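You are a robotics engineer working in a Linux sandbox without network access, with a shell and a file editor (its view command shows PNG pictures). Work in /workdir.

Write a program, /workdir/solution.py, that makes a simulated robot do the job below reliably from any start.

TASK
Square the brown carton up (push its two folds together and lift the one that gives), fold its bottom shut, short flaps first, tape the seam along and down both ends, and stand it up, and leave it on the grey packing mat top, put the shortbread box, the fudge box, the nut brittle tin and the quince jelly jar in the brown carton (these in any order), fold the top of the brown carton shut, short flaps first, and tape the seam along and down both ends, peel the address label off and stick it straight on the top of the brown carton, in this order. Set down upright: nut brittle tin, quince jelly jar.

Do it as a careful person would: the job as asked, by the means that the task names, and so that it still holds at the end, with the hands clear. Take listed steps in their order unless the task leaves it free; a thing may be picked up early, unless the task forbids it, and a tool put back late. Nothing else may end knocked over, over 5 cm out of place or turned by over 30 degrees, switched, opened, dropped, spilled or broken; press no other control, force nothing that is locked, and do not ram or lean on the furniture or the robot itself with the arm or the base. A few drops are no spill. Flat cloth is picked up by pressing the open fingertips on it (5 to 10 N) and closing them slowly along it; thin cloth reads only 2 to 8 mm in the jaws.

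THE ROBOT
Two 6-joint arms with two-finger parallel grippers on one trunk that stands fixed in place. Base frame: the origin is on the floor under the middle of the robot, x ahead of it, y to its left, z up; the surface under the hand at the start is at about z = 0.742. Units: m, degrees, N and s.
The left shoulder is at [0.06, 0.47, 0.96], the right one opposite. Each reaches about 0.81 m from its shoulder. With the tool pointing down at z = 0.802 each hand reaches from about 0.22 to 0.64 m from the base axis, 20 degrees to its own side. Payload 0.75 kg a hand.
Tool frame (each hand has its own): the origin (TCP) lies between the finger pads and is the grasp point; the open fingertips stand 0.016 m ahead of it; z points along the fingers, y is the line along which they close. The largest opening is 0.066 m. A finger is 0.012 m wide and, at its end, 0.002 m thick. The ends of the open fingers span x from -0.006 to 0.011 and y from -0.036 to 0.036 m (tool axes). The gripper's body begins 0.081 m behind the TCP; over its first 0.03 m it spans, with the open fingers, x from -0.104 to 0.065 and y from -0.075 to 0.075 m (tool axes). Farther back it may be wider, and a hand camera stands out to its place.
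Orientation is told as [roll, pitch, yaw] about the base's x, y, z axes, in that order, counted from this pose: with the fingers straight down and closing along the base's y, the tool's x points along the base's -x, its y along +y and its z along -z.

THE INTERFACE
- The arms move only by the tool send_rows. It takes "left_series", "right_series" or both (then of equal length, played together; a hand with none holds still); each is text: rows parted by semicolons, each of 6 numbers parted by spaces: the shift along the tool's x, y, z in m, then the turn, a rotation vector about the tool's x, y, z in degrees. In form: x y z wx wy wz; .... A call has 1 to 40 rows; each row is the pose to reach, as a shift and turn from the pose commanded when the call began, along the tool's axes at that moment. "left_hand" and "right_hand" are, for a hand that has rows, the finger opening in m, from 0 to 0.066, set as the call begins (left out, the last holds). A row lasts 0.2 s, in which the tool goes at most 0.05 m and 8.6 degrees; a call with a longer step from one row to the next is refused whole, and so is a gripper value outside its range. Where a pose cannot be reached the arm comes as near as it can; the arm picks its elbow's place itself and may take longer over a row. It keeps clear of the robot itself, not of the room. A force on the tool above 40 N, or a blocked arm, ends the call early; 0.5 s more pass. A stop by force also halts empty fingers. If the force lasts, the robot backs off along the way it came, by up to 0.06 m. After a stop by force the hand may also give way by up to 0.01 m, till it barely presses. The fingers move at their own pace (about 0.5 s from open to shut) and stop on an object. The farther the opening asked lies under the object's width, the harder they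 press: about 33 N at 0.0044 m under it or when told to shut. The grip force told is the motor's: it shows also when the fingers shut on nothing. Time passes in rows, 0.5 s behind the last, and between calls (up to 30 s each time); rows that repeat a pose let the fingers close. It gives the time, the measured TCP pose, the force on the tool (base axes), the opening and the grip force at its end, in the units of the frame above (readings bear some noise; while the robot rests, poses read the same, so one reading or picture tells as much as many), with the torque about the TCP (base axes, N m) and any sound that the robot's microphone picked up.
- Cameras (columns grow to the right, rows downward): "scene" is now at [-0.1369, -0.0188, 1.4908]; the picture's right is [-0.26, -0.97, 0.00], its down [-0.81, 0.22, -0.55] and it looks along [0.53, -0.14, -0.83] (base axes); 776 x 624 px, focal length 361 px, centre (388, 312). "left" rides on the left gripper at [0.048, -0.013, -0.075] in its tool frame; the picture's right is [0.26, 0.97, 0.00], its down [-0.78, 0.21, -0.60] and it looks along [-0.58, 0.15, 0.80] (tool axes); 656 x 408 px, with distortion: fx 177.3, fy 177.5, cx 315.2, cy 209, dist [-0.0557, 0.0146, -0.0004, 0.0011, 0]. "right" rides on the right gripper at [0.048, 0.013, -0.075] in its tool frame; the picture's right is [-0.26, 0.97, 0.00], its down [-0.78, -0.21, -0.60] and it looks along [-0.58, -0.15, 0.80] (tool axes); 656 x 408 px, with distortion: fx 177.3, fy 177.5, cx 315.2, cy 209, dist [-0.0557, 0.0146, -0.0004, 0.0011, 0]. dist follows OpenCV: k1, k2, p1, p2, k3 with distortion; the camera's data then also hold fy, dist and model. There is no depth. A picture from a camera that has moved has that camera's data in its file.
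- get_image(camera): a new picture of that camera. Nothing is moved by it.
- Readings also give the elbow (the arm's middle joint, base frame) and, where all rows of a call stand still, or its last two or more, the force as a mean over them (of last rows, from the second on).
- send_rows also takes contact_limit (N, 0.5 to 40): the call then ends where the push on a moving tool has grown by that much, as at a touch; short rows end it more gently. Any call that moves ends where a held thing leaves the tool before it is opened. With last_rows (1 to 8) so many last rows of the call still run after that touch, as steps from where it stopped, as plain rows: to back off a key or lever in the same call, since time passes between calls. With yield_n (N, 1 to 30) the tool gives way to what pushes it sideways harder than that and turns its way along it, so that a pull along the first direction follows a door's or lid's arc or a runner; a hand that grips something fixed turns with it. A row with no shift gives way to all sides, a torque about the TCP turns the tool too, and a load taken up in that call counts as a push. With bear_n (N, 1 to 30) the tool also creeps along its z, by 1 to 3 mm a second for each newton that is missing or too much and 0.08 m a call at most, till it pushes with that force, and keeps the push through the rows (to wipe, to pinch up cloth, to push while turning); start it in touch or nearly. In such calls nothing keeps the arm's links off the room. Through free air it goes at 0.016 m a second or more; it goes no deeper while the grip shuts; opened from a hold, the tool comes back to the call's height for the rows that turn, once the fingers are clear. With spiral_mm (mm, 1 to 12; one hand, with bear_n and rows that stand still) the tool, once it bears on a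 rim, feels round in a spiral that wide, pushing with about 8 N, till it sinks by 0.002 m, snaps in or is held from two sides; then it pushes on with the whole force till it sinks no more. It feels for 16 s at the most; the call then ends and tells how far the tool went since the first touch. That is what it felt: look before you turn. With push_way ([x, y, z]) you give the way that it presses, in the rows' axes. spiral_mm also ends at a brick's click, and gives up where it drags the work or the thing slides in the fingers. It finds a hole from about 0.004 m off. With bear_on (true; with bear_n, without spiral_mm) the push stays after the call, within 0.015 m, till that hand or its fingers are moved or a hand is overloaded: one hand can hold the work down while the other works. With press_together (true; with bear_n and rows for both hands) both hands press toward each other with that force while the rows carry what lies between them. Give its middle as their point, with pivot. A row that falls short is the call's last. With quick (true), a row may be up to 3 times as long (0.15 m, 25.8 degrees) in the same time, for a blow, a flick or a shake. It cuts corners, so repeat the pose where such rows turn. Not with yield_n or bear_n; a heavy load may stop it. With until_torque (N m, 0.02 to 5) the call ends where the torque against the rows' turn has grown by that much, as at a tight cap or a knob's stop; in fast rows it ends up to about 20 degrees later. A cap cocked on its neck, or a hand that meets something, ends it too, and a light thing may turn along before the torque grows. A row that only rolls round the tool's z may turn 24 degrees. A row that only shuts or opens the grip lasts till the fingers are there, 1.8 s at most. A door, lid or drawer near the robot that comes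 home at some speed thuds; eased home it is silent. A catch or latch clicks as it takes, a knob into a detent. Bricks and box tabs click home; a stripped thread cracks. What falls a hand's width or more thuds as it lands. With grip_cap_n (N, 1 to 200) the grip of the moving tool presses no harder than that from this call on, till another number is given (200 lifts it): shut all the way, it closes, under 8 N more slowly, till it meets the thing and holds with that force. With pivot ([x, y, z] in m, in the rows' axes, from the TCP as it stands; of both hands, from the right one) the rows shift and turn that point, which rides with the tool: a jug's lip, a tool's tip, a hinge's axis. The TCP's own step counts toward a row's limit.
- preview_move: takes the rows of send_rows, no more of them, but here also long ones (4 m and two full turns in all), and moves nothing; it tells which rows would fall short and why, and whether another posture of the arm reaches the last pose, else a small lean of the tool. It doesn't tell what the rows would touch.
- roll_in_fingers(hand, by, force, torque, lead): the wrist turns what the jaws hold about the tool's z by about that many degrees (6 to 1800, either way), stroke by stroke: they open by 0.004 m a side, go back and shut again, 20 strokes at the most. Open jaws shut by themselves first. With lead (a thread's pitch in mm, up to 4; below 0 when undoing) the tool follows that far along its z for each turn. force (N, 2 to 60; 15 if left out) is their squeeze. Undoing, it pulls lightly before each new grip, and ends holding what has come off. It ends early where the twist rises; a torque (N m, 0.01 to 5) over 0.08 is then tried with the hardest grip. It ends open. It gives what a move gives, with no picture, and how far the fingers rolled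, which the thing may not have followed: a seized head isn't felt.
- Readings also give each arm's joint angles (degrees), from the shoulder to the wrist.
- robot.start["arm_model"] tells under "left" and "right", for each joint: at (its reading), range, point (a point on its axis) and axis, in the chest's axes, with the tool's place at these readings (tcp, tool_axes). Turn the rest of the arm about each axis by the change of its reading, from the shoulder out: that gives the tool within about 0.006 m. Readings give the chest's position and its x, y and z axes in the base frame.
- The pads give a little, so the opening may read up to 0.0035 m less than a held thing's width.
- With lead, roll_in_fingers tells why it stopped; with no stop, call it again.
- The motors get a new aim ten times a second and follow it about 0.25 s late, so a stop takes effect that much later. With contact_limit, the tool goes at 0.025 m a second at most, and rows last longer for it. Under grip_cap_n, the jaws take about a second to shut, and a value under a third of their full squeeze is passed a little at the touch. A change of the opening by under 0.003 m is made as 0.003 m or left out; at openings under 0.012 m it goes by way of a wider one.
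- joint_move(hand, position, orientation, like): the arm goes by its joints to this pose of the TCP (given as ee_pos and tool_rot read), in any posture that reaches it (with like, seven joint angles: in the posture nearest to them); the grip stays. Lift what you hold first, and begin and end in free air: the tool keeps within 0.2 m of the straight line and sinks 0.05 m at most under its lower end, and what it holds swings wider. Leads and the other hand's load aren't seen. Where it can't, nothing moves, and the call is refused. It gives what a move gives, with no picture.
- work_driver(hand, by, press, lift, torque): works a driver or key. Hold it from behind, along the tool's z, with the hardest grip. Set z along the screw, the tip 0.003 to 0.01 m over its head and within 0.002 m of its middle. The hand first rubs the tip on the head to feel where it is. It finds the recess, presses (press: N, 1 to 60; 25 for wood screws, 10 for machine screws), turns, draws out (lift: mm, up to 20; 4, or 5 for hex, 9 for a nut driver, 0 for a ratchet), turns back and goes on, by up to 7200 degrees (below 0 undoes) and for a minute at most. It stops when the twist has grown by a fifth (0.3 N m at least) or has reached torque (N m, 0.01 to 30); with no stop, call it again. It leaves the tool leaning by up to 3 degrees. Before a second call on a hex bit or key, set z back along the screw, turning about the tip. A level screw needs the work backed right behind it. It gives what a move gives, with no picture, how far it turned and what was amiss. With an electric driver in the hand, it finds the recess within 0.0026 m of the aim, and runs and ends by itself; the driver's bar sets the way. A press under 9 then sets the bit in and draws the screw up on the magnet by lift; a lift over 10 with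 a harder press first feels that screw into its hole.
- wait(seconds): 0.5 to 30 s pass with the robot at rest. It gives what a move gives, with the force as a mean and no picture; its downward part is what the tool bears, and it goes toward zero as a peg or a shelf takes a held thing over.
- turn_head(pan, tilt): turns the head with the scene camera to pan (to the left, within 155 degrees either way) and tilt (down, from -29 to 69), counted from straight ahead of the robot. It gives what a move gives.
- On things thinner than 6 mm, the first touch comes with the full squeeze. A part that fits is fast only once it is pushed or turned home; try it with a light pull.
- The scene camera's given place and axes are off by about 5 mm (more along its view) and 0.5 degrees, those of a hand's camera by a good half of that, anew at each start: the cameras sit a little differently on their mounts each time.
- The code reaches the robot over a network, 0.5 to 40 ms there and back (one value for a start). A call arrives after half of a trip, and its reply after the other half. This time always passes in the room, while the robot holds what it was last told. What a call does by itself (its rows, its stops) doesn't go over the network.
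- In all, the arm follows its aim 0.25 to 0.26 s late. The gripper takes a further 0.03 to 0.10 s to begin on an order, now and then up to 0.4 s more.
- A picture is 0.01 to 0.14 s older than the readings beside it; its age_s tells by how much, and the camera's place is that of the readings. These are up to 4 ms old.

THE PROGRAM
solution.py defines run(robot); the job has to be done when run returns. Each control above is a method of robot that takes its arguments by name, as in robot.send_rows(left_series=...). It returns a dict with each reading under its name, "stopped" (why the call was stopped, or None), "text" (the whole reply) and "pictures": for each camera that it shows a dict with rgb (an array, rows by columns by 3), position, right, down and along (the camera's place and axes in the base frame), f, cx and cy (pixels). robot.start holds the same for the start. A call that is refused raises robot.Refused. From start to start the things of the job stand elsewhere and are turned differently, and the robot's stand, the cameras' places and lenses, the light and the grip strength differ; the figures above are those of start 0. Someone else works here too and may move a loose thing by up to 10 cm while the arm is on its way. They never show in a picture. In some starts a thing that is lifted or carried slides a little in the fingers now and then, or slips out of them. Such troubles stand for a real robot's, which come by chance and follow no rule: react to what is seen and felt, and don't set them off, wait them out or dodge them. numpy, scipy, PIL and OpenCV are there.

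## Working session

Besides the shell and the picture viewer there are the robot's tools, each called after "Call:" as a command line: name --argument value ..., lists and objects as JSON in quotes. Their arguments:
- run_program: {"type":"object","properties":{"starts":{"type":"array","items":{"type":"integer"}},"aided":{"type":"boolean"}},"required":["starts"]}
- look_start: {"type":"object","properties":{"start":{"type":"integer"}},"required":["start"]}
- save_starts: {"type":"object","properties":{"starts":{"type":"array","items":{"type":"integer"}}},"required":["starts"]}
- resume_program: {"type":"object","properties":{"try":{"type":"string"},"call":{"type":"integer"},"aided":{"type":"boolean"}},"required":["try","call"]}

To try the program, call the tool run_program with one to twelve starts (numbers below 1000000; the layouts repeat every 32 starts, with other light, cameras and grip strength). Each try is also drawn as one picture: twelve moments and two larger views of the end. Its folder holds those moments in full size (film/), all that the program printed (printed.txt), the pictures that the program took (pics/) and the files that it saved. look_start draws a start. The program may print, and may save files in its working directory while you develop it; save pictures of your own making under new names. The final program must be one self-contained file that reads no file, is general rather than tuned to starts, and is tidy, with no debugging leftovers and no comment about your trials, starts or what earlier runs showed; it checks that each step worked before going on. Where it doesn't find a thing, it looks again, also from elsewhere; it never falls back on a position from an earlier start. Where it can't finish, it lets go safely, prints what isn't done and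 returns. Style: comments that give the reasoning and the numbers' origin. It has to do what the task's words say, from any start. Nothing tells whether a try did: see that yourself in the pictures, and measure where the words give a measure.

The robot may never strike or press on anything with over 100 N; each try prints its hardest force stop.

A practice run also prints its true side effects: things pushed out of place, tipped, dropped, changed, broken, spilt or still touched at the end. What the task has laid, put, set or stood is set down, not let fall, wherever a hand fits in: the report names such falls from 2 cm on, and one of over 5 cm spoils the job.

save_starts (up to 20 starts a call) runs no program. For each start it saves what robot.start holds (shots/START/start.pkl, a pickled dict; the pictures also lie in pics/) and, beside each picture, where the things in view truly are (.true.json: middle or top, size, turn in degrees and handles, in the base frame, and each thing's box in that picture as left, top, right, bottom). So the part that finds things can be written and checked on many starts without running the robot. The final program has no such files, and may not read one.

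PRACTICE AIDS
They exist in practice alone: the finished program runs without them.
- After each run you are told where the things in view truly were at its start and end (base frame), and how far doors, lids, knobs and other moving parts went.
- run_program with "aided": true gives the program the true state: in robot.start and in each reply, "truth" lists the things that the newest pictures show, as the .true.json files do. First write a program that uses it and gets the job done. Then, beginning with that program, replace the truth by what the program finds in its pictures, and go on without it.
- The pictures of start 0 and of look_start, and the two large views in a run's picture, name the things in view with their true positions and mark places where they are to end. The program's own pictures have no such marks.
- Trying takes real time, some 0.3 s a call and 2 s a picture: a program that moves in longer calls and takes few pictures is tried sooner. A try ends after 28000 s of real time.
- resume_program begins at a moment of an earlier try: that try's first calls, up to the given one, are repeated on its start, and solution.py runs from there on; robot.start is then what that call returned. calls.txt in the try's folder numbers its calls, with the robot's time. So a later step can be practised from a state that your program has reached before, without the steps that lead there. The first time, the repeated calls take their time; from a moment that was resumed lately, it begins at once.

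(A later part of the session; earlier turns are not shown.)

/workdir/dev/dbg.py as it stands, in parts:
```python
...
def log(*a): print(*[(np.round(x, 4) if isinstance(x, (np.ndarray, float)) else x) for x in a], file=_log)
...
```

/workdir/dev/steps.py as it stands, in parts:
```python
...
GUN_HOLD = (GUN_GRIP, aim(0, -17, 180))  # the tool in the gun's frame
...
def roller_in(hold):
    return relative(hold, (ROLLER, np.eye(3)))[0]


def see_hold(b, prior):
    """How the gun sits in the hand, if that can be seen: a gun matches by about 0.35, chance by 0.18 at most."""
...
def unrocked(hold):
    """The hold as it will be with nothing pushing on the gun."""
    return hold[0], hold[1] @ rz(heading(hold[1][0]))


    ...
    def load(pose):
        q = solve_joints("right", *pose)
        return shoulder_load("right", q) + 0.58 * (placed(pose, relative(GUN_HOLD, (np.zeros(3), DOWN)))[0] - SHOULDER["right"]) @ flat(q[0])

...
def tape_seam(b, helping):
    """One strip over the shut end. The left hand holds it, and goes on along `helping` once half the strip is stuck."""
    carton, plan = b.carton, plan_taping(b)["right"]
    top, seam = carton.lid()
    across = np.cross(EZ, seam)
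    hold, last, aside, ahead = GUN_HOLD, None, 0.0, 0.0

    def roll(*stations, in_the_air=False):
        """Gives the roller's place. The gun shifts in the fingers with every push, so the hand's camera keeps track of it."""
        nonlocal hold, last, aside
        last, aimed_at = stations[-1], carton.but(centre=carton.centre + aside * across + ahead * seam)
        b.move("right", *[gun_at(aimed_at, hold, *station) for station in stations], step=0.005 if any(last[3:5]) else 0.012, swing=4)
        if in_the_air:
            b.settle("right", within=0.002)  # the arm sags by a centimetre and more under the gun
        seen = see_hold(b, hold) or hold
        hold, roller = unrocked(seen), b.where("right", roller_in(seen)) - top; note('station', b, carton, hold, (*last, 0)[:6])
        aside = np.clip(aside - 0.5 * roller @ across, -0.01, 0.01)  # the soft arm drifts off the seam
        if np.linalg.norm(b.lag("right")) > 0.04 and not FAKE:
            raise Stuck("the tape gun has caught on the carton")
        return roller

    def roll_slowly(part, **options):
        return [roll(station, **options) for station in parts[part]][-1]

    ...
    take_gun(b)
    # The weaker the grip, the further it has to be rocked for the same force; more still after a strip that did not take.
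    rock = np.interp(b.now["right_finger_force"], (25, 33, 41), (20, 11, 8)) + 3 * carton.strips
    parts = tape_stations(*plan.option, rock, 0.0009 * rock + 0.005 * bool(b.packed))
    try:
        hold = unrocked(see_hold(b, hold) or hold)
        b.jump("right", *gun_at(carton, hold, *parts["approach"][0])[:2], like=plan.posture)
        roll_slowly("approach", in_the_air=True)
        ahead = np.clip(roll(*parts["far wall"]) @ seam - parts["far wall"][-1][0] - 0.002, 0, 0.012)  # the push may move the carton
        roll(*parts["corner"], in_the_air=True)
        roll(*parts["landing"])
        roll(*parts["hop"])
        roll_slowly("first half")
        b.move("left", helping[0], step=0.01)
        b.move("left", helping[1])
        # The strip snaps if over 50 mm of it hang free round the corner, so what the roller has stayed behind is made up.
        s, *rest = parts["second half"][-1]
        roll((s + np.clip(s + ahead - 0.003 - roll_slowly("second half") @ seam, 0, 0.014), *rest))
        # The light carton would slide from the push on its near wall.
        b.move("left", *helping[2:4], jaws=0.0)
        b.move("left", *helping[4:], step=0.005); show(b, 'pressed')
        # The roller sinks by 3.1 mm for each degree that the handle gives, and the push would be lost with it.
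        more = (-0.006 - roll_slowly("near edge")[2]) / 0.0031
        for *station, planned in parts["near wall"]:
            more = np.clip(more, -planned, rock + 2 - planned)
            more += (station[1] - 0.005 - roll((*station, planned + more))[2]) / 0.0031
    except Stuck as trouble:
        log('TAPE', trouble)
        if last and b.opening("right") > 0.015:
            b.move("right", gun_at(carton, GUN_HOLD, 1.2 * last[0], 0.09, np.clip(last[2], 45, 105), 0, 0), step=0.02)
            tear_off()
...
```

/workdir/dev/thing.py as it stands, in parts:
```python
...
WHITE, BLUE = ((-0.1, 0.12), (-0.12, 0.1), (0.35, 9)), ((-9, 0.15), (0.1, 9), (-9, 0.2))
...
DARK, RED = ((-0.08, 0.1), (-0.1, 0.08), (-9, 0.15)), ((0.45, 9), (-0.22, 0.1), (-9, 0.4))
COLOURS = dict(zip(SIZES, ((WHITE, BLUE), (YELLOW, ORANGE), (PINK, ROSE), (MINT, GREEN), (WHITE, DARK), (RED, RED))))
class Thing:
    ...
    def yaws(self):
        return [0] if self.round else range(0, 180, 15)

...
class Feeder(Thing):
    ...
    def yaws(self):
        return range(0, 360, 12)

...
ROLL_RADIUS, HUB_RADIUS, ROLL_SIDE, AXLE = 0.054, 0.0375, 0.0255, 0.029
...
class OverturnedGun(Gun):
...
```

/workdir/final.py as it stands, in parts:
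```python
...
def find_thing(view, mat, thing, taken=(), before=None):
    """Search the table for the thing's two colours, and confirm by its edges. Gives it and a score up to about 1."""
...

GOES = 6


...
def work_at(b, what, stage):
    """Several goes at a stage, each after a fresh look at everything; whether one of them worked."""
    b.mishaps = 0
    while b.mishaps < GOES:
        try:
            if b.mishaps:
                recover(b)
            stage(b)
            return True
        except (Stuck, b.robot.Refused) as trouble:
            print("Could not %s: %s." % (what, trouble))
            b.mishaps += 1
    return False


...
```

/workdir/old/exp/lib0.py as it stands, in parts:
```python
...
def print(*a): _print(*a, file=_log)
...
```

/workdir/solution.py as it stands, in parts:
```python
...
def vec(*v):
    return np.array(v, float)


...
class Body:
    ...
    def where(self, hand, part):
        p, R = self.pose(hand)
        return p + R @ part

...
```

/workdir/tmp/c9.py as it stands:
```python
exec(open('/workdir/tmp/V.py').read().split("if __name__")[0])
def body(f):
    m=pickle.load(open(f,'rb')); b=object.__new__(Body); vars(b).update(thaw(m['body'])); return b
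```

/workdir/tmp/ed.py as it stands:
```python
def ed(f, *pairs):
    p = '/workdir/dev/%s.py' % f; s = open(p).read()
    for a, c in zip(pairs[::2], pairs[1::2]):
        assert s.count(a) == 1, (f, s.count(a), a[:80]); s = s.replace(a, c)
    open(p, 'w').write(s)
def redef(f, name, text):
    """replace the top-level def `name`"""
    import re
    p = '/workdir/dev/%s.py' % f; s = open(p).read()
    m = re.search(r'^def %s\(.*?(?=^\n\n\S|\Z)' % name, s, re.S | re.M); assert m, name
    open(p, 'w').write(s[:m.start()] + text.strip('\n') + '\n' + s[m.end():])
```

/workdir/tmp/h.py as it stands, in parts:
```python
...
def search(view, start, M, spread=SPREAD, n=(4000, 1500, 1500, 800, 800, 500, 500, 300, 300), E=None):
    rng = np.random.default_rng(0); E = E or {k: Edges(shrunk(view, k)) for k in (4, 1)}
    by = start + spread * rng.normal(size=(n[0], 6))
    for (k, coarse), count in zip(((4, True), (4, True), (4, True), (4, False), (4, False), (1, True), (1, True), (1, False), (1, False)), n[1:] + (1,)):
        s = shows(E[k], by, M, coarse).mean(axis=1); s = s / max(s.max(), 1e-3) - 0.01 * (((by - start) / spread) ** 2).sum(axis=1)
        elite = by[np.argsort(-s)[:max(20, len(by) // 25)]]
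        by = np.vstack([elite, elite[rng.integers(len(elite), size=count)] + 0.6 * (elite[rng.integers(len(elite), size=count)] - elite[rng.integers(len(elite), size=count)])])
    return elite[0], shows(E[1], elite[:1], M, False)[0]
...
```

```bash
cd /workdir && grep -n "def withdraw" -A 40 dev/steps.py dev/base.py dev/pack.py | cut -c1-220 | head -70; grep -n "station" runs/088_start143/printed.txt | head -22 | cut -c1-230; grep -n "class OverturnedGun" -B 32 -A 22 dev/thing.py | cut -c1-220; grep -n "def lay_gun" -A 28 dev/*.py | cut -c1-220; grep -n "time_s" dev/*.py | cut -c1-200
```

```text
dev/steps.py:98:def withdraw(b):
dev/steps.py-99-    """After a step that went wrong: set down what is held, let go, back off and park. The label stays in the hand."""
dev/steps.py-100-    b.take_over(HANDS)
dev/steps.py-101-    if isinstance(b.holding, Gun) and b.opening("right") > 0.015:
dev/steps.py-102-        lay_gun(b)
dev/steps.py-103-    carried, b.holding = b.holding, None
dev/steps.py-104-    for hand in HANDS[::-1]:
dev/steps.py-105-        if np.linalg.norm(b.goal(hand)[0] - PARK[hand][0]) > 0.05:
dev/steps.py-106-            if carried and grips(b, hand, carried):
dev/steps.py-107-                b.shift(hand, (TABLE + 0.025 - b.goal(hand)[0][2]) * EZ, step=0.01, contact_limit=12)
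dev/steps.py-108-            if hand == "right" or not b.pinch:
dev/steps.py-109-                b.grip(hand, min(0.066, b.opening(hand) + 0.012))
dev/steps.py-110-            back_off(b, hand)
dev/steps.py-111-    park(b, *HANDS)
dev/steps.py-112-
dev/steps.py-113-
dev/steps.py-114-def grips(b, hand, thing):
dev/steps.py-115-    return abs(b.opening(hand) - thing.size[1] + 0.002) < 0.006 or FAKE
dev/steps.py-116-
dev/steps.py-117-
dev/steps.py-118-def still_there(b):
dev/steps.py-119-    """The arms hide much of the carton, so it is only looked for where it was."""
dev/steps.py-120-    view = look(b)
dev/steps.py-121-    seen, shown = find_carton(view, b.mat, [b.carton], skews=[0])
dev/steps.py-122-    note('carton', b, view, [b.carton], seen, shown)
dev/steps.py-123-    return shown > 0.12 and seen.is_near(b.carton, 0.012, 6)
dev/steps.py-124-
dev/steps.py-125-
dev/steps.py-126-def take_positions(b, plans, expected):
dev/steps.py-127-    """Bring the hands to their routes' starts and see that the carton is still there. Gives the routes side by side.
dev/steps.py-128-
dev/steps.py-129-    If this keeps failing although the look with the arms parked finds it there, that look is trusted.
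dev/steps.py-130-    """
dev/steps.py-131-    for hand, plan in plans.items():
dev/steps.py-132-        b.begin(hand, plan)
dev/steps.py-133-    if b.mishaps < 3 and not still_there(b):
dev/steps.py-134-        raise Stuck("the carton is not where it was")
dev/steps.py-135-    b.expected = expected
dev/steps.py-136-    return [dict(zip(plans, poses)) for poses in zip(*[plan.route for plan in plans.values()])]
dev/steps.py-137-
dev/steps.py-138-
98-HANDLE, HANDLE_HALF = vec(-0.1217, -0.027, 0), vec(0.064, 0.0105, 0.015)
99-ROLLER, ROLLER_RADIUS = vec(0.103, -0.058, 0), 0.0125
100-GUN_GRIP = vec(-0.093, -0.027, -0.003)
101-
102-
103-class Gun(Thing):
104-    """The tape gun lying on its side, with (x, y) under its roll's middle."""
105-
106-    mirror = vec(1, 1, 1)
107-
108-    def yaws(self):
109-        return range(0, 360, 8)
110-
111-    def frame(self):
112-        return self.foot + AXLE * EZ, rz(self.yaw)
113-
114-    def __call__(self, points):
115-        x, y, z = ((points - self.frame()[0]) @ self.frame()[1] * self.mirror).T
116-        return np.min([super().__call__(points), outside(np.abs(x + 0.037) - 0.155, np.abs(y + 0.027) - 0.012, z - 0.02),
117-                       outside(np.abs(x - 0.083) - 0.035, np.abs(y + 0.045) - 0.028, z - AXLE)], axis=0)
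118-
119-    def patches(self, eye):
120-        return (self.points((-0.018, 0, 0.018), (-0.018, 0, 0.018), AXLE + ROLL_SIDE),
121-                self.points(np.linspace(-0.18, -0.075, 9), [(HANDLE * self.mirror)[1]], AXLE + 0.012))
122-
123-    def edges(self, eye):
124-        p, R = self.frame()
125-        parts = [circle((p + ROLL_SIDE * EZ, R), radius) for radius in (HUB_RADIUS, ROLL_RADIUS)]
126-        parts.append(seen_edges(((p + R @ (HANDLE * self.mirror))[None], R[None], HANDLE_HALF[None]), eye))
127-        return [np.vstack(part) for part in zip(*parts)]
128-
129-
130:class OverturnedGun(Gun):
131-    mirror = vec(1, -1, 1)
132-
133-
134-def blank(name):
135-    return {"label feeder": Feeder, "tape gun": Gun}.get(name, Thing)(name)
136-
137-
138-def refine_thing(edges, thing, reach):
139-    """The thing's place within `reach` (m), by its edges alone; and the share of them that shows."""
140-    def score(at, coarse=False):
141-        return edges.along(*thing.at(*at).edges(edges.view.pose[0]), coarse)
142-
143-    turns = 0 if len(thing.yaws()) == 1 else 3
144-    grid = np.linspace(-reach, reach, 2 * math.ceil(reach / 0.003) + 1)
145-    shifts = np.array(list(product(grid, grid, [0])))
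146-    starts = []
147-    for turned in sorted({-2 * turns, -turns, 0, turns, 2 * turns}):
148-        points, pieces = thing.at(*thing.foot[:2], thing.yaw + turned).edges(edges.view.pose[0])
149-        scores = edges.along(points + shifts[:, None], pieces, True)
150-        starts.append((scores.max(), *(thing.foot + shifts[scores.argmax()])[:2], thing.yaw + turned))
151-    value, at = climb(score, max(starts)[1:], (0.0015, 0.0015, turns / 2), 0.2)
152-    return thing.at(*at), value / edges.length(*thing.at(*at).edges(edges.view.pose[0]))
dev/steps.py:771:def lay_gun(b):
dev/steps.py-772-    """Back to where it lay, unless it is as good as down already."""
dev/steps.py-773-    gun = b.holding
dev/steps.py-774-    if b.pose("right")[0][2] > gun.top[2]:
dev/steps.py-775-        for q in gun_postures(b)[2::-1]:
dev/steps.py-776-            b.by_joints("right", q)
dev/steps.py-777-        route = gun_swing(gun)[-2::-1]
dev/steps.py-778-        b.jump("right", *raised(route[0], 0.06), like=solve_joints("right", *route[-1]))
dev/steps.py-779-        b.move("right", *route, step=0.015); show(b, 'gun down')
dev/steps.py-780-    let_go_of_gun(b, gun)
dev/steps.py-781-    park(b, "right")
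dev/steps.py-782-
dev/steps.py-783-
dev/steps.py-784-def tape_stations(last_rake, rock, drift=0.0):
dev/steps.py-785-    """The roller's way up the far wall, along the seam toward the robot and down the near wall, by parts.
dev/steps.py-786-
dev/steps.py-787-    Each station is (along the seam, above the lid, rake, push along the seam, push upward, rock, aside). The tape
dev/steps.py-788-    takes from about 6 N on, and the rakes keep the roll, the blade and the hand off the carton. Before
dev/steps.py-789-    that force is reached the handle rocks in the jaws, so on the walls the hand keeps rocking it further, by up to `rock` degrees.
dev/steps.py-790-    On the far wall that lets the roller sink and swing to the left, so it is aimed higher and by `drift` to the right.
dev/steps.py-791-    The long flaps end 6 mm short of the far edge: the roller comes down beyond that step, and hops once to be sure.
dev/steps.py-792-    """
dev/steps.py-793-    edge, r = LONG / 2 + BOARD, ROLLER_RADIUS
dev/steps.py-794-    wall, peak = edge + r, 0.0007 * rock - 0.008
dev/steps.py-795-
dev/steps.py-796-    def near(out, z, push=0.0):
dev/steps.py-797-        """As nearly end on as can be, while the hand goes no lower than at the last station."""
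dev/steps.py-798-        return wall + out, z, max(3, last_rake - (z + 0.04) / 0.0032), -push, 0, 0.08 * max(0, rock - 10) * push
dev/steps.py-799-
dev/dbg.py:86:                elif l and l != 'taken' and 'joints allow' not in l and 'stops so far' not in l and not l.startswith(('stopped in', 'time_s', 'left_', 'right_', 'chest', 'head pan')): lo
dev/dbgrun.py:39:    b.wait(0.5); log(tag, k, STAGES[k][0] if k < len(STAGES) and tag[0] == '=' else '', 'call', call_no(), 't %.0f' % b.now['time_s'], 'real %.0f' % (time.time() - T0))
dev/dbgrun.py:40:    pickle.dump(dict(t=b.now['time_s'], p=b.now['left_ee_pos'] + b.now['right_ee_pos'], n=call_no(), k=k, last=freeze(LAST[0]), body=freeze({n: v for n, v in vars(b).items() if n not 
dev/dbgrun.py:43:    if b.now['time_s'] > 0.5 or os.environ.get('MARK'):
dev/dbgrun.py:46:            return abs(m['t'] - b.now['time_s']) / 3 + 200 * np.abs(vec(*m['p']) - vec(*b.now['left_ee_pos'], *b.now['right_ee_pos'])).max() if 'body' in m else 1e9
dev/fake.py:19:        r = dict(S, stopped=None, text='', time_s=s.t, truth=list(things.values())); s.n += 1
```

```bash
cd /workdir && grep -n "'station'" -A 8 dev/dbg.py | cut -c1-260; for s in 143 152 140 141 145 149 150 153 154 129 156; do echo == $s; grep -i "station\|STN" runs/088_start$s/printed.txt | cut -c1-150 | sed -n '3p;14,16p' ; done 2>/dev/null | head -60; sed -n 1,97p dev/thing.py | cut -c1-200 | grep -n "COLOURS" -A 6; grep -n "def find_thing" -A 45 dev/thing.py | cut -c1-200; grep -n "class Body" -A 40 dev/base.py dev/see.py dev/steps.py| cut -c1-200 | head -70
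```

```text
55:    elif k == 'station':
56-        b, c, hold, st = a[1:]; top, seam = c.lid(); o = []
57-        for h in HOLD[0], HOLD[2]:
58-            if h:
59-                g = placed(b.pose('right'), relative(h, (np.zeros(3), np.eye(3)))); r = g[0] + g[1] @ ROLLER - top
60-                o += [ints([1000 * r @ seam, 1000 * r @ np.cross(seam, EZ), 1000 * r[2], math.degrees(math.atan2(-g[1][2, 0], -g[1][:, 0] @ seam)), math.degrees(g[1][2, 2])])]
61-        log('#%d st' % call_no(), ints(vec(*st) * (1000, 1000, 1, 1, 1, 1)), *o, 'm%.2f' % HOLD[1], 'F' + ints(b.force('right')), ' '.join(HEARD)); HEARD.clear()
62-    else: log(*a)
63-HOLD = [None, 0, None]; HEARD = []
== 143
== 152
== 140
== 141
== 145
== 149
== 150
== 153
== 154
== 129
== 156
17:COLOURS = dict(zip(SIZES, ((WHITE, BLUE), (YELLOW, ORANGE), (PINK, ROSE), (MINT, GREEN), (WHITE, DARK), (RED, RED))))
18-
19-
20-class Thing:
21-    """A box or can that stands at (x, y) on `floor`, its length along `yaw`."""
22-
23-    def __init__(self, name, x=0.0, y=0.0, yaw=0.0, floor=TABLE, lean=0.0):
162:def find_thing(view, mat, thing, taken=(), before=None):
163-    """Search the table for the thing's two colours, and confirm by its edges. Gives it and a score up to about 1."""
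164-    tint, edges, eye = tints(view, mat), Edges(view), view.pose[0]
165-    images = [likeness(view, tint, colour) for colour in COLOURS[thing.name]]
166-
167-    def colour_score(thing, shifts=np.zeros((1, 3))):
168-        first, second = (sample(image, view.project(points + shifts[:, None])).mean(axis=1) for image, points in zip(images, thing.patches(eye)))
169-        return (first + second + np.minimum(first, second)) / 3
170-
171-    def confirmed(guess, reach, bonus=0.0):
172-        option, shown = refine_thing(edges, guess, reach)
173-        return option, colour_score(option)[0] / 2 + shown + bonus
174-
175-    shifts = np.array(list(product(np.arange(-0.21, 0.3, 0.007), np.arange(-0.5, 0.55, 0.007), [0])))
176-    for solid in taken:
177-        shifts = shifts[solid(shifts + (*mat[:2], thing.top[2] - 0.02)) > 0.01]
178-    scores = np.array([colour_score(thing.at(*mat[:2], yaw), shifts) for yaw in thing.yaws()])
179-    # What is half hidden fits in several ways, so the place where it was `before` counts for more.
180-    found = [confirmed(before, 0.018, 0.2)] if before else []
181-    for _ in range(6):
182-        turned, place = np.unravel_index(scores.argmax(), scores.shape)
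183-        scores[:, np.linalg.norm(shifts - shifts[place], axis=1) < 0.04] = -1
184-        found.append(confirmed(thing.at(*(mat + shifts[place])[:2], thing.yaws()[turned]), 0.009))
185-    return max(found, key=lambda option: option[1])
186-
187-
188-def gun_close_up():
189-    """The edges that the holding hand's camera sees: two rings round the hub, the roll's rim and the handle's tail."""
190-    ring = np.array([flat(angle) for angle in np.linspace(150, 250, 16)])
191-    tail = np.array([(-0.09, -0.0165, 0.014), (-0.194, -0.0165, 0.014), (-0.194, -0.0342, 0.014), (-0.09, -0.0342, 0.014)])
192-    parts = [(radius * ring + 0.0253 * EZ, np.cross(EZ, ring)) for radius in (0.0354, 0.0375, 0.0529, 0.0529)]
193-    parts += [(np.linspace(a, b, 10)[1:-1], np.tile(unit(b - a), (8, 1))) for a, b in zip(tail, tail[1:])]
194-    points, along = (np.vstack(part) for part in zip(*parts))
195-    return points, 0.0003 * along
196-
197-
198-def find_hold(view, prior, count=500):
199-    """How the gun sits in the hand, and how clearly its edges show there; the view's pose is in tool axes.
200-
201-    The narrow fingers let it slip, pivot about the jaws' line and rock between them. A millimetre moves
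202-    the roll by several pixels, so a crowd of guesses is bred, on a small picture first.
203-    """
204-    points, pieces = gun_close_up()
205-    random = np.random.default_rng(0)
206-    spread = vec(0.005, 0.0008, 0.004, 5, 6, 0.6)
207-    start = np.r_[prior[0], Rotation.from_matrix(prior[1] @ aim(0, 0, 180).T).as_euler("ZYX", degrees=True)] * (1, 0, 1, 0, 1, 0) + (0, -0.026, 0, 0, 0, 0)
dev/base.py:357:class Body:
dev/base.py-358-    """Both arms, and what is known of the table. Poses are (position, axes); None keeps what is there."""
dev/base.py-359-
dev/base.py-360-    def __init__(self, robot):
dev/base.py-361-        self.robot = robot
dev/base.py-362-        self.now = robot.start
dev/base.py-363-        self.arm = {hand: Arm(hand) for hand in HANDS}
dev/base.py-364-        self.holding = None  # the thing that a hand carries, as it stood before
dev/base.py-365-        self.mount = {camera: np.zeros(6) for camera in ("scene", *HANDS)}  # each camera's error of place and aim
dev/base.py-366-        self.mat = None  # the mat's x, y and turn
dev/base.py-367-        self.carton = None
dev/base.py-368-        self.expected = None  # the carton as the step in hand will leave it
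dev/base.py-369-        self.things = {}  # what else stands on the table, by name
dev/base.py-370-        self.packed = {}  # the goods in the carton, and the slot of each
dev/base.py-371-        self.gun_home = None
dev/base.py-372-        self.pinch = None  # how the left hand holds the label, from the peeling till it lies on the lid
dev/base.py-373-        self.label_laid = False
dev/base.py-374-        self.mishaps = 0  # since the last progress
dev/base.py-375-        self.take_over(HANDS)
dev/base.py-376-
dev/base.py-377-    def around(self, *but):
dev/base.py-378-        """All obstacles except the carton and the things named. The instruction card stands 0.33 beyond the mat's middle."""
dev/base.py-379-        def card(points):
dev/base.py-380-            return outside(self.mat[0] + 0.31 - points[:, 0], points[:, 2] - 1.0)
dev/base.py-381-        return [card] + [thing for name, thing in self.things.items() if name not in but]
dev/base.py-382-
dev/base.py-383-    def choose(self, hand, route, options, also=(), **limits):
dev/base.py-384-        return choose(hand, route, options, [*self.around(), *also], untouched=self.around(), **limits)
dev/base.py-385-
dev/base.py-386-    def take_over(self, hands):
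dev/base.py-387-        """After a stop the robot holds the measured pose: go on from there."""
dev/base.py-388-        for hand in hands:
dev/base.py-389-            arm = self.arm[hand]
dev/base.py-390-            arm.q, arm.way, arm.trim = self.joints(hand), np.zeros(6), np.zeros(3)
dev/base.py-391-            arm.command = arm.row(*self.pose(hand))
dev/base.py-392-
dev/base.py-393-    def pose(self, hand):
dev/base.py-394-        read = vec(*self.now[hand + "_ee_pos"]), from_rpy(self.now[hand + "_tool_rot"])
dev/base.py-395-        return self.arm[hand].truly(read, self.joints(hand))
dev/base.py-396-
dev/base.py-397-    def goal(self, hand):
```

```bash
cd /workdir && for s in 143 152 140 141 145 149 150 153 154 129; do echo == $s; grep " st " runs/088_start$s/printed.txt | grep -E "st .-12[0-9],-?[0-9]+,112,4,0|st .(10[0-9]|11[0-9]),1[23],40" | cut -c1-120 ; done | head -80; grep " st " runs/088_start143/printed.txt | head -20 | cut -c1-130
```

```text
== 143
== 152
== 140
== 141
== 145
== 149
== 150
== 153
== 154
== 129
```

```bash
cd /workdir; ls runs/088_start143 | head; cat lg | head -20; ./lg 143 ' st ' 30 130 | head -34
```

```text
calls.txt
film
film.png
log.txt
mark_1.pkl
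mark_10.pkl
mark_10_643.pkl
mark_10_654.pkl
mark_11.pkl
mark_11_778.pkl
#!/bin/bash
# ./lg start [from-pattern] [lines] [cols]: the newest run's log of a start
cd /workdir; r=$(ls -d runs/*_start$1 | tail -1); echo "== $r"; sed -n "/${2:-.}/,\$p" $r/log.txt | head -${3:-60} | sed -E 's/([^0-9])0\./\1./g; s/\[ +/[/g; s/ +\]/]/g; s/ +/ /g' | cut -c1-${4:-190}
== runs/088_start143
#325 st [-166 50 105 0 0 0] [-166 -4 51 105 1] m.36 F[7 1 -7] 
#328 st [-138 -40 112 0 0 0] [-137 -1 -39 112 1] m.33 F[-7 -1 -2] 
#330 st [-126 4 112 4 0 0] [-125 5 -7 107 -4] m.35 F[-6 -1 -3] rip, rip
#333 st [-100 20 62 0 0 0] [-95 12 15 64 -3] m.36 F[8 3 -7] 
#335 st [-100 13 62 1 -10 0] [-93 -11 13 62 1] m.35 F[5 2 3] rip
#337 st [-87 13 62 1 -10 0] [-79 -4 13 61 1] m.35 F[2 1 8] rip
#339 st [-58 13 62 1 -10 0] [-57 -8 13 61 1] m.35 F[5 2 2] rip
#341 st [-30 13 62 1 -10 0] [-30 -3 13 61 1] m.35 F[5 2 2] rip
#345 st [0 13 57 1 -10 0] [-1 -3 13 55 1] m.34 F[4 2 4] rip
#347 st [30 13 52 1 -10 0] [20 -3 13 47 2] m.35 F[2 -0 5] rip
#349 st [60 13 47 1 -10 0] [55 1 13 42 1] m.36 F[-0 -5 3] rip, rip
#351 st [85 13 43 1 -10 0] [79 -2 12 37 1] m.34 F[-1 -4 2] rip
#353 st [108 13 40 1 -10 0] [101 -2 11 34 1] m.34 F[-1 -5 4] rip
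#355 st [112 13 40 1 -10 0] [106 -1 12 34 1] m.35 F[-0 -5 2] rip
#357 pressed | l e[5 5 3] F[-4 4 20] w0 r e[2 -2 -3] F[-1 -3 2] w24
#359 st [114 17 30 0 0 0] [121 4 10 33 -0] m.35 F[-1 -2 -3] 
#361 st [135 17 3 0 0 0] [137 3 10 6 2] m.35 F[-0 -6 -2] 
#363 st [133 -4 3 0 0 0] [134 -1 -10 5 2] m.35 F[-1 1 -2] 
#365 st [127 -4 3 -4 0 4] [130 -3 -9 4 2] m.33 F[-3 9 -10] rip
#367 st [127 -4 3 -6 0 7] [127 -4 -9 4 3] m.34 F[-5 8 -9] 
#369 st [127 -4 3 -9 0 8] [114 -12 -8 4 3] m.33 F[-5 2 -9] 
#371 st [127 -14 3 -9 0 8] [114 -16 -12 4 3] m.28 F[-5 3 -2] 
#373 st [127 -27 3 -9 0 6] [114 -6 -33 6 5] m.28 F[-5 2 -2] rip
#375 st [127 -40 3 -9 0 6] [114 -4 -46 5 4] m.30 F[-7 -2 0] rip
#377 torn | l e[5 5 3] F[-2 2 20] w0 r e[-5 -2 1] F[0 5 -5] w23
#383 gun down | l e[3 2 7] F[3 -2 -1] w0 r e[-0 -0 -0] F[0 -1 6] w22
#388 TAPE scene ..#############
r look_at_the_tape room 11 [0, 45, .19, 45, 30, -120] [16 51 33 -154 -81 1] 
#392 TAPE hand ###############
=== MARK 6 stand it on its bottom call 393 t 640 real 1229
```

```bash
cd /workdir && for s in 143 152 140 141 145 149 150 153 154 129 156; do python3 - $s <<'E'
import re,sys
s=sys.argv[1]
L=[l for l in open(f'/workdir/runs/088_start{s}/log.txt') if ' st [' in l]
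out=[];cur=[]
for l in L:
    v=[[int(x) for x in g.split()] for g in re.findall(r'\[([-\d ]+)\]',l)[:2]]
    m=re.search(r'm(\d\.\d+|\.\d+)',l).group(1)
    if len(v)<2 or len(v[1])<5: continue
    st,r=v
    if st[2]==112 and st[3]==4: cur=['ahead %d m%s'%(max(0,min(12,r[0]-st[0]-2)),m)]; out.append(cur)
    if st[2] in(40,30) and st[3]>=0: cur.append('%d->%d,z%d'%(st[0],r[0],r[2]))
    if st[2]<35 and st[1]==-4 and st[3]==0: cur.append('Z%d'%r[2])
for c in out: print(s,' '.join(c))
E
done
```

```text
143 ahead 0 m0.35 108->101,z11 112->106,z12 114->121,z10 Z-10
143 ahead 0 m0.35 108->101,z12 112->105,z12 114->118,z10 Z-10
152 ahead 0 m0.35 108->102,z14 111->105,z14 114->112,z15 Z-8
152 ahead 0 m0.36 108->104,z13 109->104,z14 114->117,z15 Z-4
140 ahead 0 m0.31 108->106,z13 108->106,z14 114->119,z15 Z-6
140 ahead 0 m0.32 108->102,z13 111->104,z13 114->119,z11 Z-8
141 ahead 0 m0.34 108->100,z13 113->104,z13 114->120,z11 Z-8
141 ahead 0 m0.34 108->100,z13 113->105,z13 114->117,z11 Z-9
145 ahead 0 m0.33 108->99,z15 114->104,z15 114->119,z13 Z-14
145 ahead 0 m0.32 108->102,z14 111->102,z14 114->118,z12 Z-6
149 ahead 0 m0.33 108->105,z14 108->105,z14 114->118,z13 Z-6
149 ahead 0 m0.35 108->101,z14 112->104,z14 114->118,z13 Z-8
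150 ahead 0 m0.34 108->102,z14 111->104,z14 114->117,z13 Z-7
150 ahead 0 m0.35 108->103,z13 110->105,z13 114->116,z12 Z-6
153 ahead 0 m0.33 108->98,z12 115->107,z12 114->120,z11 Z-9
153 ahead 0 m0.33 108->99,z11 114->105,z11 114->117,z10 Z-10
154 ahead 0 m0.32 108->99,z16 114->107,z16 114->119,z15 Z-8
154 ahead 0 m0.31 108->103,z15 110->104,z15 114->117,z15 Z-4
129 ahead 0 m0.33 108->109,z12 108->109,z12 114->119,z14 Z-5
129 ahead 0 m0.32 108->101,z14 112->102,z15 114->115,z13 Z-7
156 ahead 0 m0.35 108->102,z11 111->104,z11 114->120,z10 Z-10
156 ahead 0 m0.32 108->100,z9 113->105,z9 114->118,z7 Z-14
156 ahead 0 m0.16 108->110,z9 115->178,z-49 114->156,z-17 Z-44
156 ahead 0 m0.10 108->108,z10 117->177,z-45 114->153,z-15 Z-40
```

```bash
cd /workdir && cp -r dev old/dev_088 && cp solution.py old/solution_088.py && cat > tmp/p.py <<'E'
from ed import *
ed('steps', 'hold, last, aside, ahead = GUN_HOLD, None, 0.0, 0.0', 'hold, seen, last, aside, ahead = GUN_HOLD, None, None, 0.0, 0.0',
 'nonlocal hold, last, aside\n', 'nonlocal hold, seen, last, aside\n',
 '''        seen = see_hold(b, hold) or hold
        hold, roller = unrocked(seen), b.where("right", roller_in(seen)) - top;''',
 '''        seen = see_hold(b, hold)
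        hold, roller = unrocked(seen or hold), b.where("right", roller_in(seen or hold)) - top;''',
 '''        ahead = np.clip(roll(*parts["far wall"]) @ seam - parts["far wall"][-1][0] - 0.002, 0, 0.012)  # the push may move the carton
''', '''        beyond = roll(*parts["far wall"]) @ seam - parts["far wall"][-1][0] - 0.002
        ahead = np.clip(beyond, 0, 0.012) if seen else 0.0  # the push may move the carton
''',
 'np.clip(s + ahead - 0.003 - roll_slowly("second half") @ seam, 0, 0.014)', 'np.clip(s - 0.003 - roll_slowly("second half") @ seam, 0, 0.014)',
 'more = (-0.006 - roll_slowly("near edge")[2]) / 0.0031', 'more = min(3, (-0.006 - roll_slowly("near edge")[2]) / 0.0031)')
ed('thing', '''class OverturnedGun(Gun):
    mirror = vec(1, -1, 1)
''', '''class OverturnedGun(Gun):
    """On this side a pale plate covers the roll's hub."""

    mirror = vec(1, -1, 1)

    def colours(self):
        return WHITE, RED
''', 'for colour in COLOURS[thing.name]]', 'for colour in thing.colours()]',
'''    def yaws(self):
        return range(0, 360, 8)

    def frame(self):
        return self.foot + AXLE''', '''    def yaws(self):
        return range(0, 360, 8)

    def frame(self):
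        return self.foot + AXLE''')
E
cd tmp && python3 p.py; cd ..; sed -n 20,62p dev/thing.py | cut -c1-180; grep -n "COLOURS\|Overturned" dev/*.py | cut -c1-220; grep -n "def ready_gun" -A 32 dev/steps.py | cut -c1-200;  grep -n "def place_gun" -A 32 dev/steps.py | cut -c1-200; ls runs/088_start131/views | grep thing_tap; cat strip.py | head -60; cat dev/dbgrun.py | sed -n 40,80p | cut -c1-200
```

```text
class Thing:
    """A box or can that stands at (x, y) on `floor`, its length along `yaw`."""

    def __init__(self, name, x=0.0, y=0.0, yaw=0.0, floor=TABLE, lean=0.0):
        self.name, self.foot, self.yaw, self.size = name, vec(x, y, floor), yaw, vec(*SIZES[name])
        self.lean = lean  # about its length, while it is being set down
        self.round = self.size[0] == self.size[1]
        self.top = self.foot + self.size[2] * EZ

    def at(self, x, y, yaw):
        return type(self)(self.name, x, y, yaw, self.foot[2])

    def points(self, xs, ys, z):
        return self.foot + np.array(list(product(xs, ys, [z]))) @ rz(self.yaw).T

    def yaws(self):
        return [0] if self.round else range(0, 180, 15)

    def __call__(self, points):
        """The thing as an obstacle."""
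        x, y, z = np.abs((points - self.foot) @ rz(self.yaw)).T
        half, above = self.size / 2, points[:, 2] - self.top[2]
        return outside(np.hypot(x, y) - half[0], above) if self.round else outside(x - half[0], y - half[1], above)

    def rim(self):
        """Points round its foot."""
        ring = np.array([flat(a) for a in range(0, 360, 15)])
        ring = ring if self.round else (ring * 1.5).clip(-1, 1)
        return self.foot + (ring * self.size / 2) @ rz(self.yaw).T

    def patches(self, eye):
        """Points of its two colours: on its top, and on the sides that face the eye."""
        rim = self.rim()
        top = self.top + np.vstack([(rim[::2] - self.foot) * 0.8, (rim[::4] - self.foot) * 0.4])
        ahead = rim[self(rim + 0.01 * unit((eye - self.foot) * (1, 1, 0)) + 0.01 * EZ) > 0.006]
        return top, np.vstack([ahead[i::2] + share * self.size[2] * EZ for i, share in enumerate((0.25, 0.6))])

    def edges(self, eye):
        if self.round:
            return circle((self.top, np.eye(3)), LIDS[self.name] / 2)
        return seen_edges(((self.foot + self.top)[None] / 2, rz(self.yaw)[None], self.size[None] / 2), eye, True)

    def azimuths(self, hand):
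dev/steps.py:35:                thing, score = max((thing, score), find_thing(view, b.mat, OverturnedGun(name), taken), key=lambda found: found[1])
dev/steps.py:720:        elif isinstance(gun, OverturnedGun):
dev/steps.py:753:    roll = 0 if isinstance(whereabouts(b, "tape gun"), OverturnedGun) else 180
dev/thing.py:17:COLOURS = dict(zip(SIZES, ((WHITE, BLUE), (YELLOW, ORANGE), (PINK, ROSE), (MINT, GREEN), (WHITE, DARK), (RED, RED))))
dev/thing.py:130:class OverturnedGun(Gun):
729:def ready_gun(b):
730-    """The roll has to lie on the camera's side of the hand; the wrist reaches that only with the gun near and turned to the left."""
731-    home = b.gun_home.at(min(b.gun_home.foot[0], 0.53), b.gun_home.foot[1], b.gun_home.yaw)
732-    handy = heading(handle_grip(home, 0)[0] - SHOULDER["right"]) + 25
733-    place_gun(b, home.at(*home.foot[:2], max(handy, wrap(home.yaw))), 0.025, (-5, 20))
734-
735-
736-def gun_swing(gun, roll=180):
737-    """The hand's way up from the table: the heavy roll stays behind and comes to hang under the fingers."""
738-    p, R = handle_grip(gun, roll)
739-    return [(p + 0.2 * sin(a) * EZ + 0.1 * (1 - cos(a)) * flat(gun.yaw), R) for a in range(0, 91, 15)]
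740-
741-
742-def gun_postures(b):
743-    """With the fingers pointing up, the gun swings back until its roll rests on a finger, which is a hold that repeats.
744-
745-    In case it slips, this is done over the free table between the carton and the rack, 0.5 right of the mat's middle.
746-    """
747-    azimuth = min(-2, heading(vec(0.5, (b.mat[1] - 0.5 - 0.33) / 2, 0) - SHOULDER["right"]))
748-    return [vec(azimuth, *q) for q in ((3, 82, 0, 85, 80), (2, 100, 0, 33, 0), (0, 112, 0, -27, 0), (0, 109, 0, -94, 0), (0, 105, 0, -40, 0))]
749-
750-
751-def take_gun(b):
752-    """An overturned gun is gripped the other way round, so that it turns over as it swings."""
753-    roll = 0 if isinstance(whereabouts(b, "tape gun"), OverturnedGun) else 180
754-    gun = grip_handle(b, roll)
755-    b.holding = Gun(gun.name, *gun.foot[:2], gun.yaw)
756-    del b.things["tape gun"]
757-    b.move("right", *gun_swing(gun, roll), step=0.02)
758-    b.shift("right", 0.08 * EZ)
759-    for q in gun_postures(b)[:-1]:
760-        b.by_joints("right", q)
761-    for squeeze in (24, 18, 13):  # a strong grip has to be eased to let it swing
714:def place_gun(b, to, distance, turns):
715-    """See to it that the gun lies the right side up, within `distance` of a place and `turns` of its direction."""
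716-    for _ in range(4):
717-        gun = whereabouts(b, "tape gun")
718-        if np.linalg.norm(gun.foot - to.foot) > distance or not turns[0] < wrap(gun.yaw - to.yaw) < turns[1]:
719-            shift_gun(b, to)
720-        elif isinstance(gun, OverturnedGun):
721-            take_gun(b)
722-            lay_gun(b)
723-        else:
724-            return
725-        see_things(b, "tape gun")
726-    raise Stuck("the tape gun does not get into its place")
727-
728-
729-def ready_gun(b):
730-    """The roll has to lie on the camera's side of the hand; the wrist reaches that only with the gun near and turned to the left."""
731-    home = b.gun_home.at(min(b.gun_home.foot[0], 0.53), b.gun_home.foot[1], b.gun_home.yaw)
732-    handy = heading(handle_grip(home, 0)[0] - SHOULDER["right"]) + 25
733-    place_gun(b, home.at(*home.foot[:2], max(handy, wrap(home.yaw))), 0.025, (-5, 20))
734-
735-
736-def gun_swing(gun, roll=180):
737-    """The hand's way up from the table: the heavy roll stays behind and comes to hang under the fingers."""
738-    p, R = handle_grip(gun, roll)
739-    return [(p + 0.2 * sin(a) * EZ + 0.1 * (1 - cos(a)) * flat(gun.yaw), R) for a in range(0, 91, 15)]
740-
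741-
742-def gun_postures(b):
743-    """With the fingers pointing up, the gun swings back until its roll rests on a finger, which is a hold that repeats.
744-
745-    In case it slips, this is done over the free table between the carton and the rack, 0.5 right of the mat's middle.
746-    """
0053_thing_tap.pkl
0158_thing_tap.pkl
0308_thing_tap.pkl
0311_thing_tap.pkl
0314_thing_tap.pkl
0315_thing_tap.pkl
0318_thing_tap.pkl
0321_thing_tap.pkl
0324_thing_tap.pkl
0327_thing_tap.pkl
0330_thing_tap.pkl
0331_thing_tap.pkl
0334_thing_tap.pkl
0337_thing_tap.pkl
0340_thing_tap.pkl
0343_thing_tap.pkl
0346_thing_tap.pkl
0347_thing_tap.pkl
0350_thing_tap.pkl
0353_thing_tap.pkl
0356_thing_tap.pkl
0359_thing_tap.pkl
0362_thing_tap.pkl
0363_thing_tap.pkl
0366_thing_tap.pkl
0369_thing_tap.pkl
"""python3 strip.py: the finished program, without the debugging calls, into final.py"""
import ast, re
out = []
for name in 'base carton see find thing steps pack main'.split():
    src = open('dev/%s.py' % name).read()
    lines = src.split('\n')
    cuts = [n for n in ast.walk(ast.parse(src)) if isinstance(n, ast.Expr) and isinstance(n.value, ast.Call)
            and isinstance(n.value.func, ast.Name) and n.value.func.id in ('show', 'log', 'note', 'snap')]
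    for n in sorted(cuts, key=lambda n: (-n.lineno, -n.col_offset)):
        assert n.lineno == n.end_lineno
        l = lines[n.lineno - 1]
        head, tail = l[:n.col_offset], l[n.end_col_offset:]
        lines[n.lineno - 1] = (head[:-2] + tail) if head.endswith('; ') else (head + tail[2:]) if tail.startswith('; ') else None
        assert lines[n.lineno - 1] is not None or not (head + tail).strip(), l
    src = '\n'.join(l for l in lines if l is not None)
    for a in (' or FAKE', ' and not FAKE', 'FAKE or '):
        src = src.replace(a, '')
    out.append(src)
src = open('dev/head.txt').read() + ''.join(out)
src = src.replace('except Stuck as trouble:\n        if last', 'except Stuck:\n        if last').replace('except self.robot.Refused as e:', 'except self.robot.Refused:')
assert not re.search(r'FAKE|\b(show|note|snap)\(|[^.]\blog\(', src), re.search(r'.*(FAKE|\b(show|note|snap)\(|[^.]\blog\().*', src)[0]
compile(src, 'final.py', 'exec')
open('final.py', 'w').write(src)
print(src.count('\n'), 'lines; longest', max(map(len, src.split('\n'))))
    pickle.dump(dict(t=b.now['time_s'], p=b.now['left_ee_pos'] + b.now['right_ee_pos'], n=call_no(), k=k, last=freeze(LAST[0]), body=freeze({n: v for n, v in vars(b).items() if n not in ('robot', 'now
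def run(robot):
    b = Body(Spy(robot)); first = 0
    if b.now['time_s'] > 0.5 or os.environ.get('MARK'):
        def cost(f):
            m = pickle.load(open(f, 'rb'))
            return abs(m['t'] - b.now['time_s']) / 3 + 200 * np.abs(vec(*m['p']) - vec(*b.now['left_ee_pos'], *b.now['right_ee_pos'])).max() if 'body' in m else 1e9
        f = os.environ.get('MARK') or min(sorted(glob.glob('/workdir/runs/*_start%d/mark_*.pkl' % start_no()))[::-1], key=cost); m = pickle.load(open(f, 'rb'))
        vars(b).update(thaw(m['body'])); OFFSET[0] = m['n']; LAST[0] = thaw(m['last']); first = m['k']; log('resumed', f, cost(f))
        if FAKE:
            for h in HANDS: robot.cmd[h] = b.arm[h].command; robot.q[h] = b.arm[h].q
            b.wait(1)
    for k in range(first, min(UNTIL, len(STAGES))):
        STAGE[0] = k
        try:
            if time.time() - T0 > LIMIT or not work_at(b, *STAGES[k]): log('GAVE UP'); return
        except Exception: log('CRASH', traceback.format_exc()); raise
        mark(b, k + 1)
```

```bash
cd /workdir && cat > tmp/p.py <<'E'
from ed import *
ed('thing', '''    def yaws(self):
        return [0] if self.round''', '''    def colours(self):
        return COLOURS[self.name]

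    def yaws(self):
        return [0] if self.round''')
ed('base', '''        self.mishaps = 0  # since the last progress
''', '''        self.mishaps = 0  # since the last progress
        self.lost = 0.0  # the time spent on goes that failed
''')
ed('main', 'GOES = 6\n', 'GOES = 6  # at one stage\nPATIENCE = 540  # seconds for failed goes in all: enough to shut and tape an end three times over\n',
 '''    while b.mishaps < GOES:
        try:''', '''    while not b.mishaps or b.mishaps < GOES and b.lost < PATIENCE:
        began = b.now["time_s"]
        try:''', '''            b.mishaps += 1
    return False''', '''            b.mishaps += 1
            b.lost += b.now["time_s"] - began
    return False''')
E
cd tmp && python3 p.py; cd ..; ./mk; python3 strip.py; cat > tmp/chk.py <<'E'
import ast,builtins,re,symtable
src=open('/workdir/final.py').read(); t=ast.parse(src)
top=symtable.symtable(src,'f','exec'); G={s.get_name() for s in top.get_symbols() if s.is_assigned() or s.is_imported() or s.is_namespace()}
used=set()
def walk(tb,path):
    for s in tb.get_symbols():
        n=s.get_name()
        if s.is_referenced() and (s.is_global() or tb is top):
            used.add(n)
            if n not in G and not hasattr(builtins,n): print('UNDEFINED',path,n)
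        if tb.get_type()=='function' and s.is_local() and not s.is_referenced() and not n.startswith(('_','.')) and not any(n in [x.get_name() for x in c.get_symbols()] or any(n in [x.get_name() for x in d.get_symbols()] for d in c.get_children()) for c in tb.get_children()): print('unused local',path,n, 'param' if s.is_parameter() else '')
    for c in tb.get_children(): walk(c,path+'.'+c.get_name())
walk(top,'')
print('unused globals',G-used)
attrs={n.attr for n in ast.walk(t) if isinstance(n,ast.Attribute) and isinstance(n.ctx,ast.Load)}
for c in ast.walk(t):
    if isinstance(c,ast.ClassDef):
        for f in c.body:
            if isinstance(f,ast.FunctionDef) and f.name not in attrs and not f.name.startswith('__'): print('unused method',c.name,f.name)
for i,l in enumerate(src.split('\n'),1):
    if re.search(r'truth|open\(|pickle|os\.|/workdir|\bstart \d|\brun \d|\btrial[s]? (show|had)|TODO|debug',l): print(i,l[:160])
E
python3 tmp/chk.py; cat > tmp/g.py <<'E'
exec(open('/workdir/tmp/c9.py').read())
import glob,pickle
for f in ['0308','0314','0158']:
    v,d=load('/workdir/runs/088_start131/views/%s_thing_tap.pkl'%f)
    mat=d['mat'] if isinstance(d,dict) and 'mat' in d else None
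    if mat is None: print(type(d), d.keys() if isinstance(d,dict) else d); break
    t,s=find_thing(v,mat,OverturnedGun('tape gun')); print(f,t.foot,t.yaw,s)
E
timeout 40 python3 tmp/g.py; sed -n 20,48p dev/steps.py | cut -c1-200; head -30 final.py
```

```text
2980 lines; longest 167
unused local .solve_joints pitch 
unused local .fingers opening param
unused local .finger_room wedges 
unused local .Body.around but param
unused local .Body.send reached 
unused local .Body.settle within param
unused local .Body.jump back 
unused local .Body.jump.shortfall points 
unused local .between w 
unused local .Carton.folded angle param
unused local .Carton.folded which param
unused local .Carton.__call__ points param
unused local .finger_solids pose param
unused local .finger_solids wedge 
unused local .find_carton loose 
unused local .without_tape taped 
unused local .Thing.__call__ z 
unused local .Thing.patches ahead 
unused local .Feeder.yaws self param
unused local .Feeder.patches eye param
unused local .Gun.yaws self param
unused local .Gun.patches eye param
unused local .OverturnedGun.colours self param
unused local .find_thing tint 
unused local .gun_close_up ring 
unused local .turning gap param
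unused local .gap_to thing param
unused local .places b param
unused local .places carton param
unused local .plan_opening.pin_the_ledge R 
unused local .raise_walls.lift out param
unused local .plan_crease.crease_a_flap R 
unused local .plan_crease.crease_a_flap point 
unused local .shift_gun.way by 
unused local .shift_gun.slide_the_gun roll param
unused local .gun_swing p 
unused local .gun_swing R 
unused local .gun_postures azimuth 
unused local .tape_seam.roll aimed_at 
unused local .tape_seam.roll_slowly options param
unused local .tape_spots top 
unused local .transfer over param
unused local .transfer lean param
unused local .free_slots name param
unused local .free_slots taken 
unused local .free_spots solids 
unused local .plan_dabbing.dab_the_label R 
unused local .on_mat carton param
unused local .label seam 
unused globals {'minimize', 'run'}
unused method View onto
0308 [ 0.5938 -0.5196  0.74  ] 118.5 0.5951206730466099
0314 [ 0.6153 -0.5473  0.74  ] 118.375 0.5364379222916934
0158 [0.6965 0.031  0.74  ] 90.0 0.18552089485568643
        raise Stuck("the carton is not to be made out")
    b.carton = carton
    return carton


def see_things(b, *names):
    """Find these things on the table, if need be with the head turned. What stays hidden is taken to be where it was last seen."""
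    missing = list(names)
    for pan in (None, 15, -25):
        view = look(b, pan=pan)
        view.hide(vertices(*b.carton.boards()), 0)
        for name in list(missing):
            taken = [thing for thing in b.things.values() if thing.name not in missing]
            thing, score = find_thing(view, b.mat, blank(name), taken, b.things.get(name))
            if name == "tape gun" and b.gun_home and score < 0.8:  # it may have fallen
                thing, score = max((thing, score), find_thing(view, b.mat, OverturnedGun(name), taken), key=lambda found: found[1])
            note('thing', b, view, thing, score)
            if score > 0.5:
                b.things[name] = thing
                missing.remove(name)
        if not missing:
            return


def whereabouts(b, name):
    if name not in b.things:
        see_things(b, name)
    if name not in b.things:
        raise Stuck("the %s is not to be seen" % name)
"""Put a carton up, pack it, tape it and label it with two soft arms and three cameras.

The cameras and the joints' readings are first calibrated on the mat's edges. From then on every step
fits a model of the carton and the things to a new picture, plans routes that the wrists can follow,
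moves, and looks again to see that it worked. Lengths are in m, angles in degrees, forces in N.
"""
import math
import re
from collections import namedtuple
from copy import copy
from itertools import product

import cv2
import numpy as np
from scipy.optimize import least_squares, minimize
from scipy.spatial.distance import cdist
from scipy.spatial.transform import Rotation


# ---------------------------------------------------------------- geometry

def vec(*v):
    return np.array(v, float)


EX, EY, EZ = np.eye(3)
DOWN = np.diag([-1.0, 1.0, -1.0])  # the tool's axes at roll = pitch = yaw = 0


def unit(v):
```

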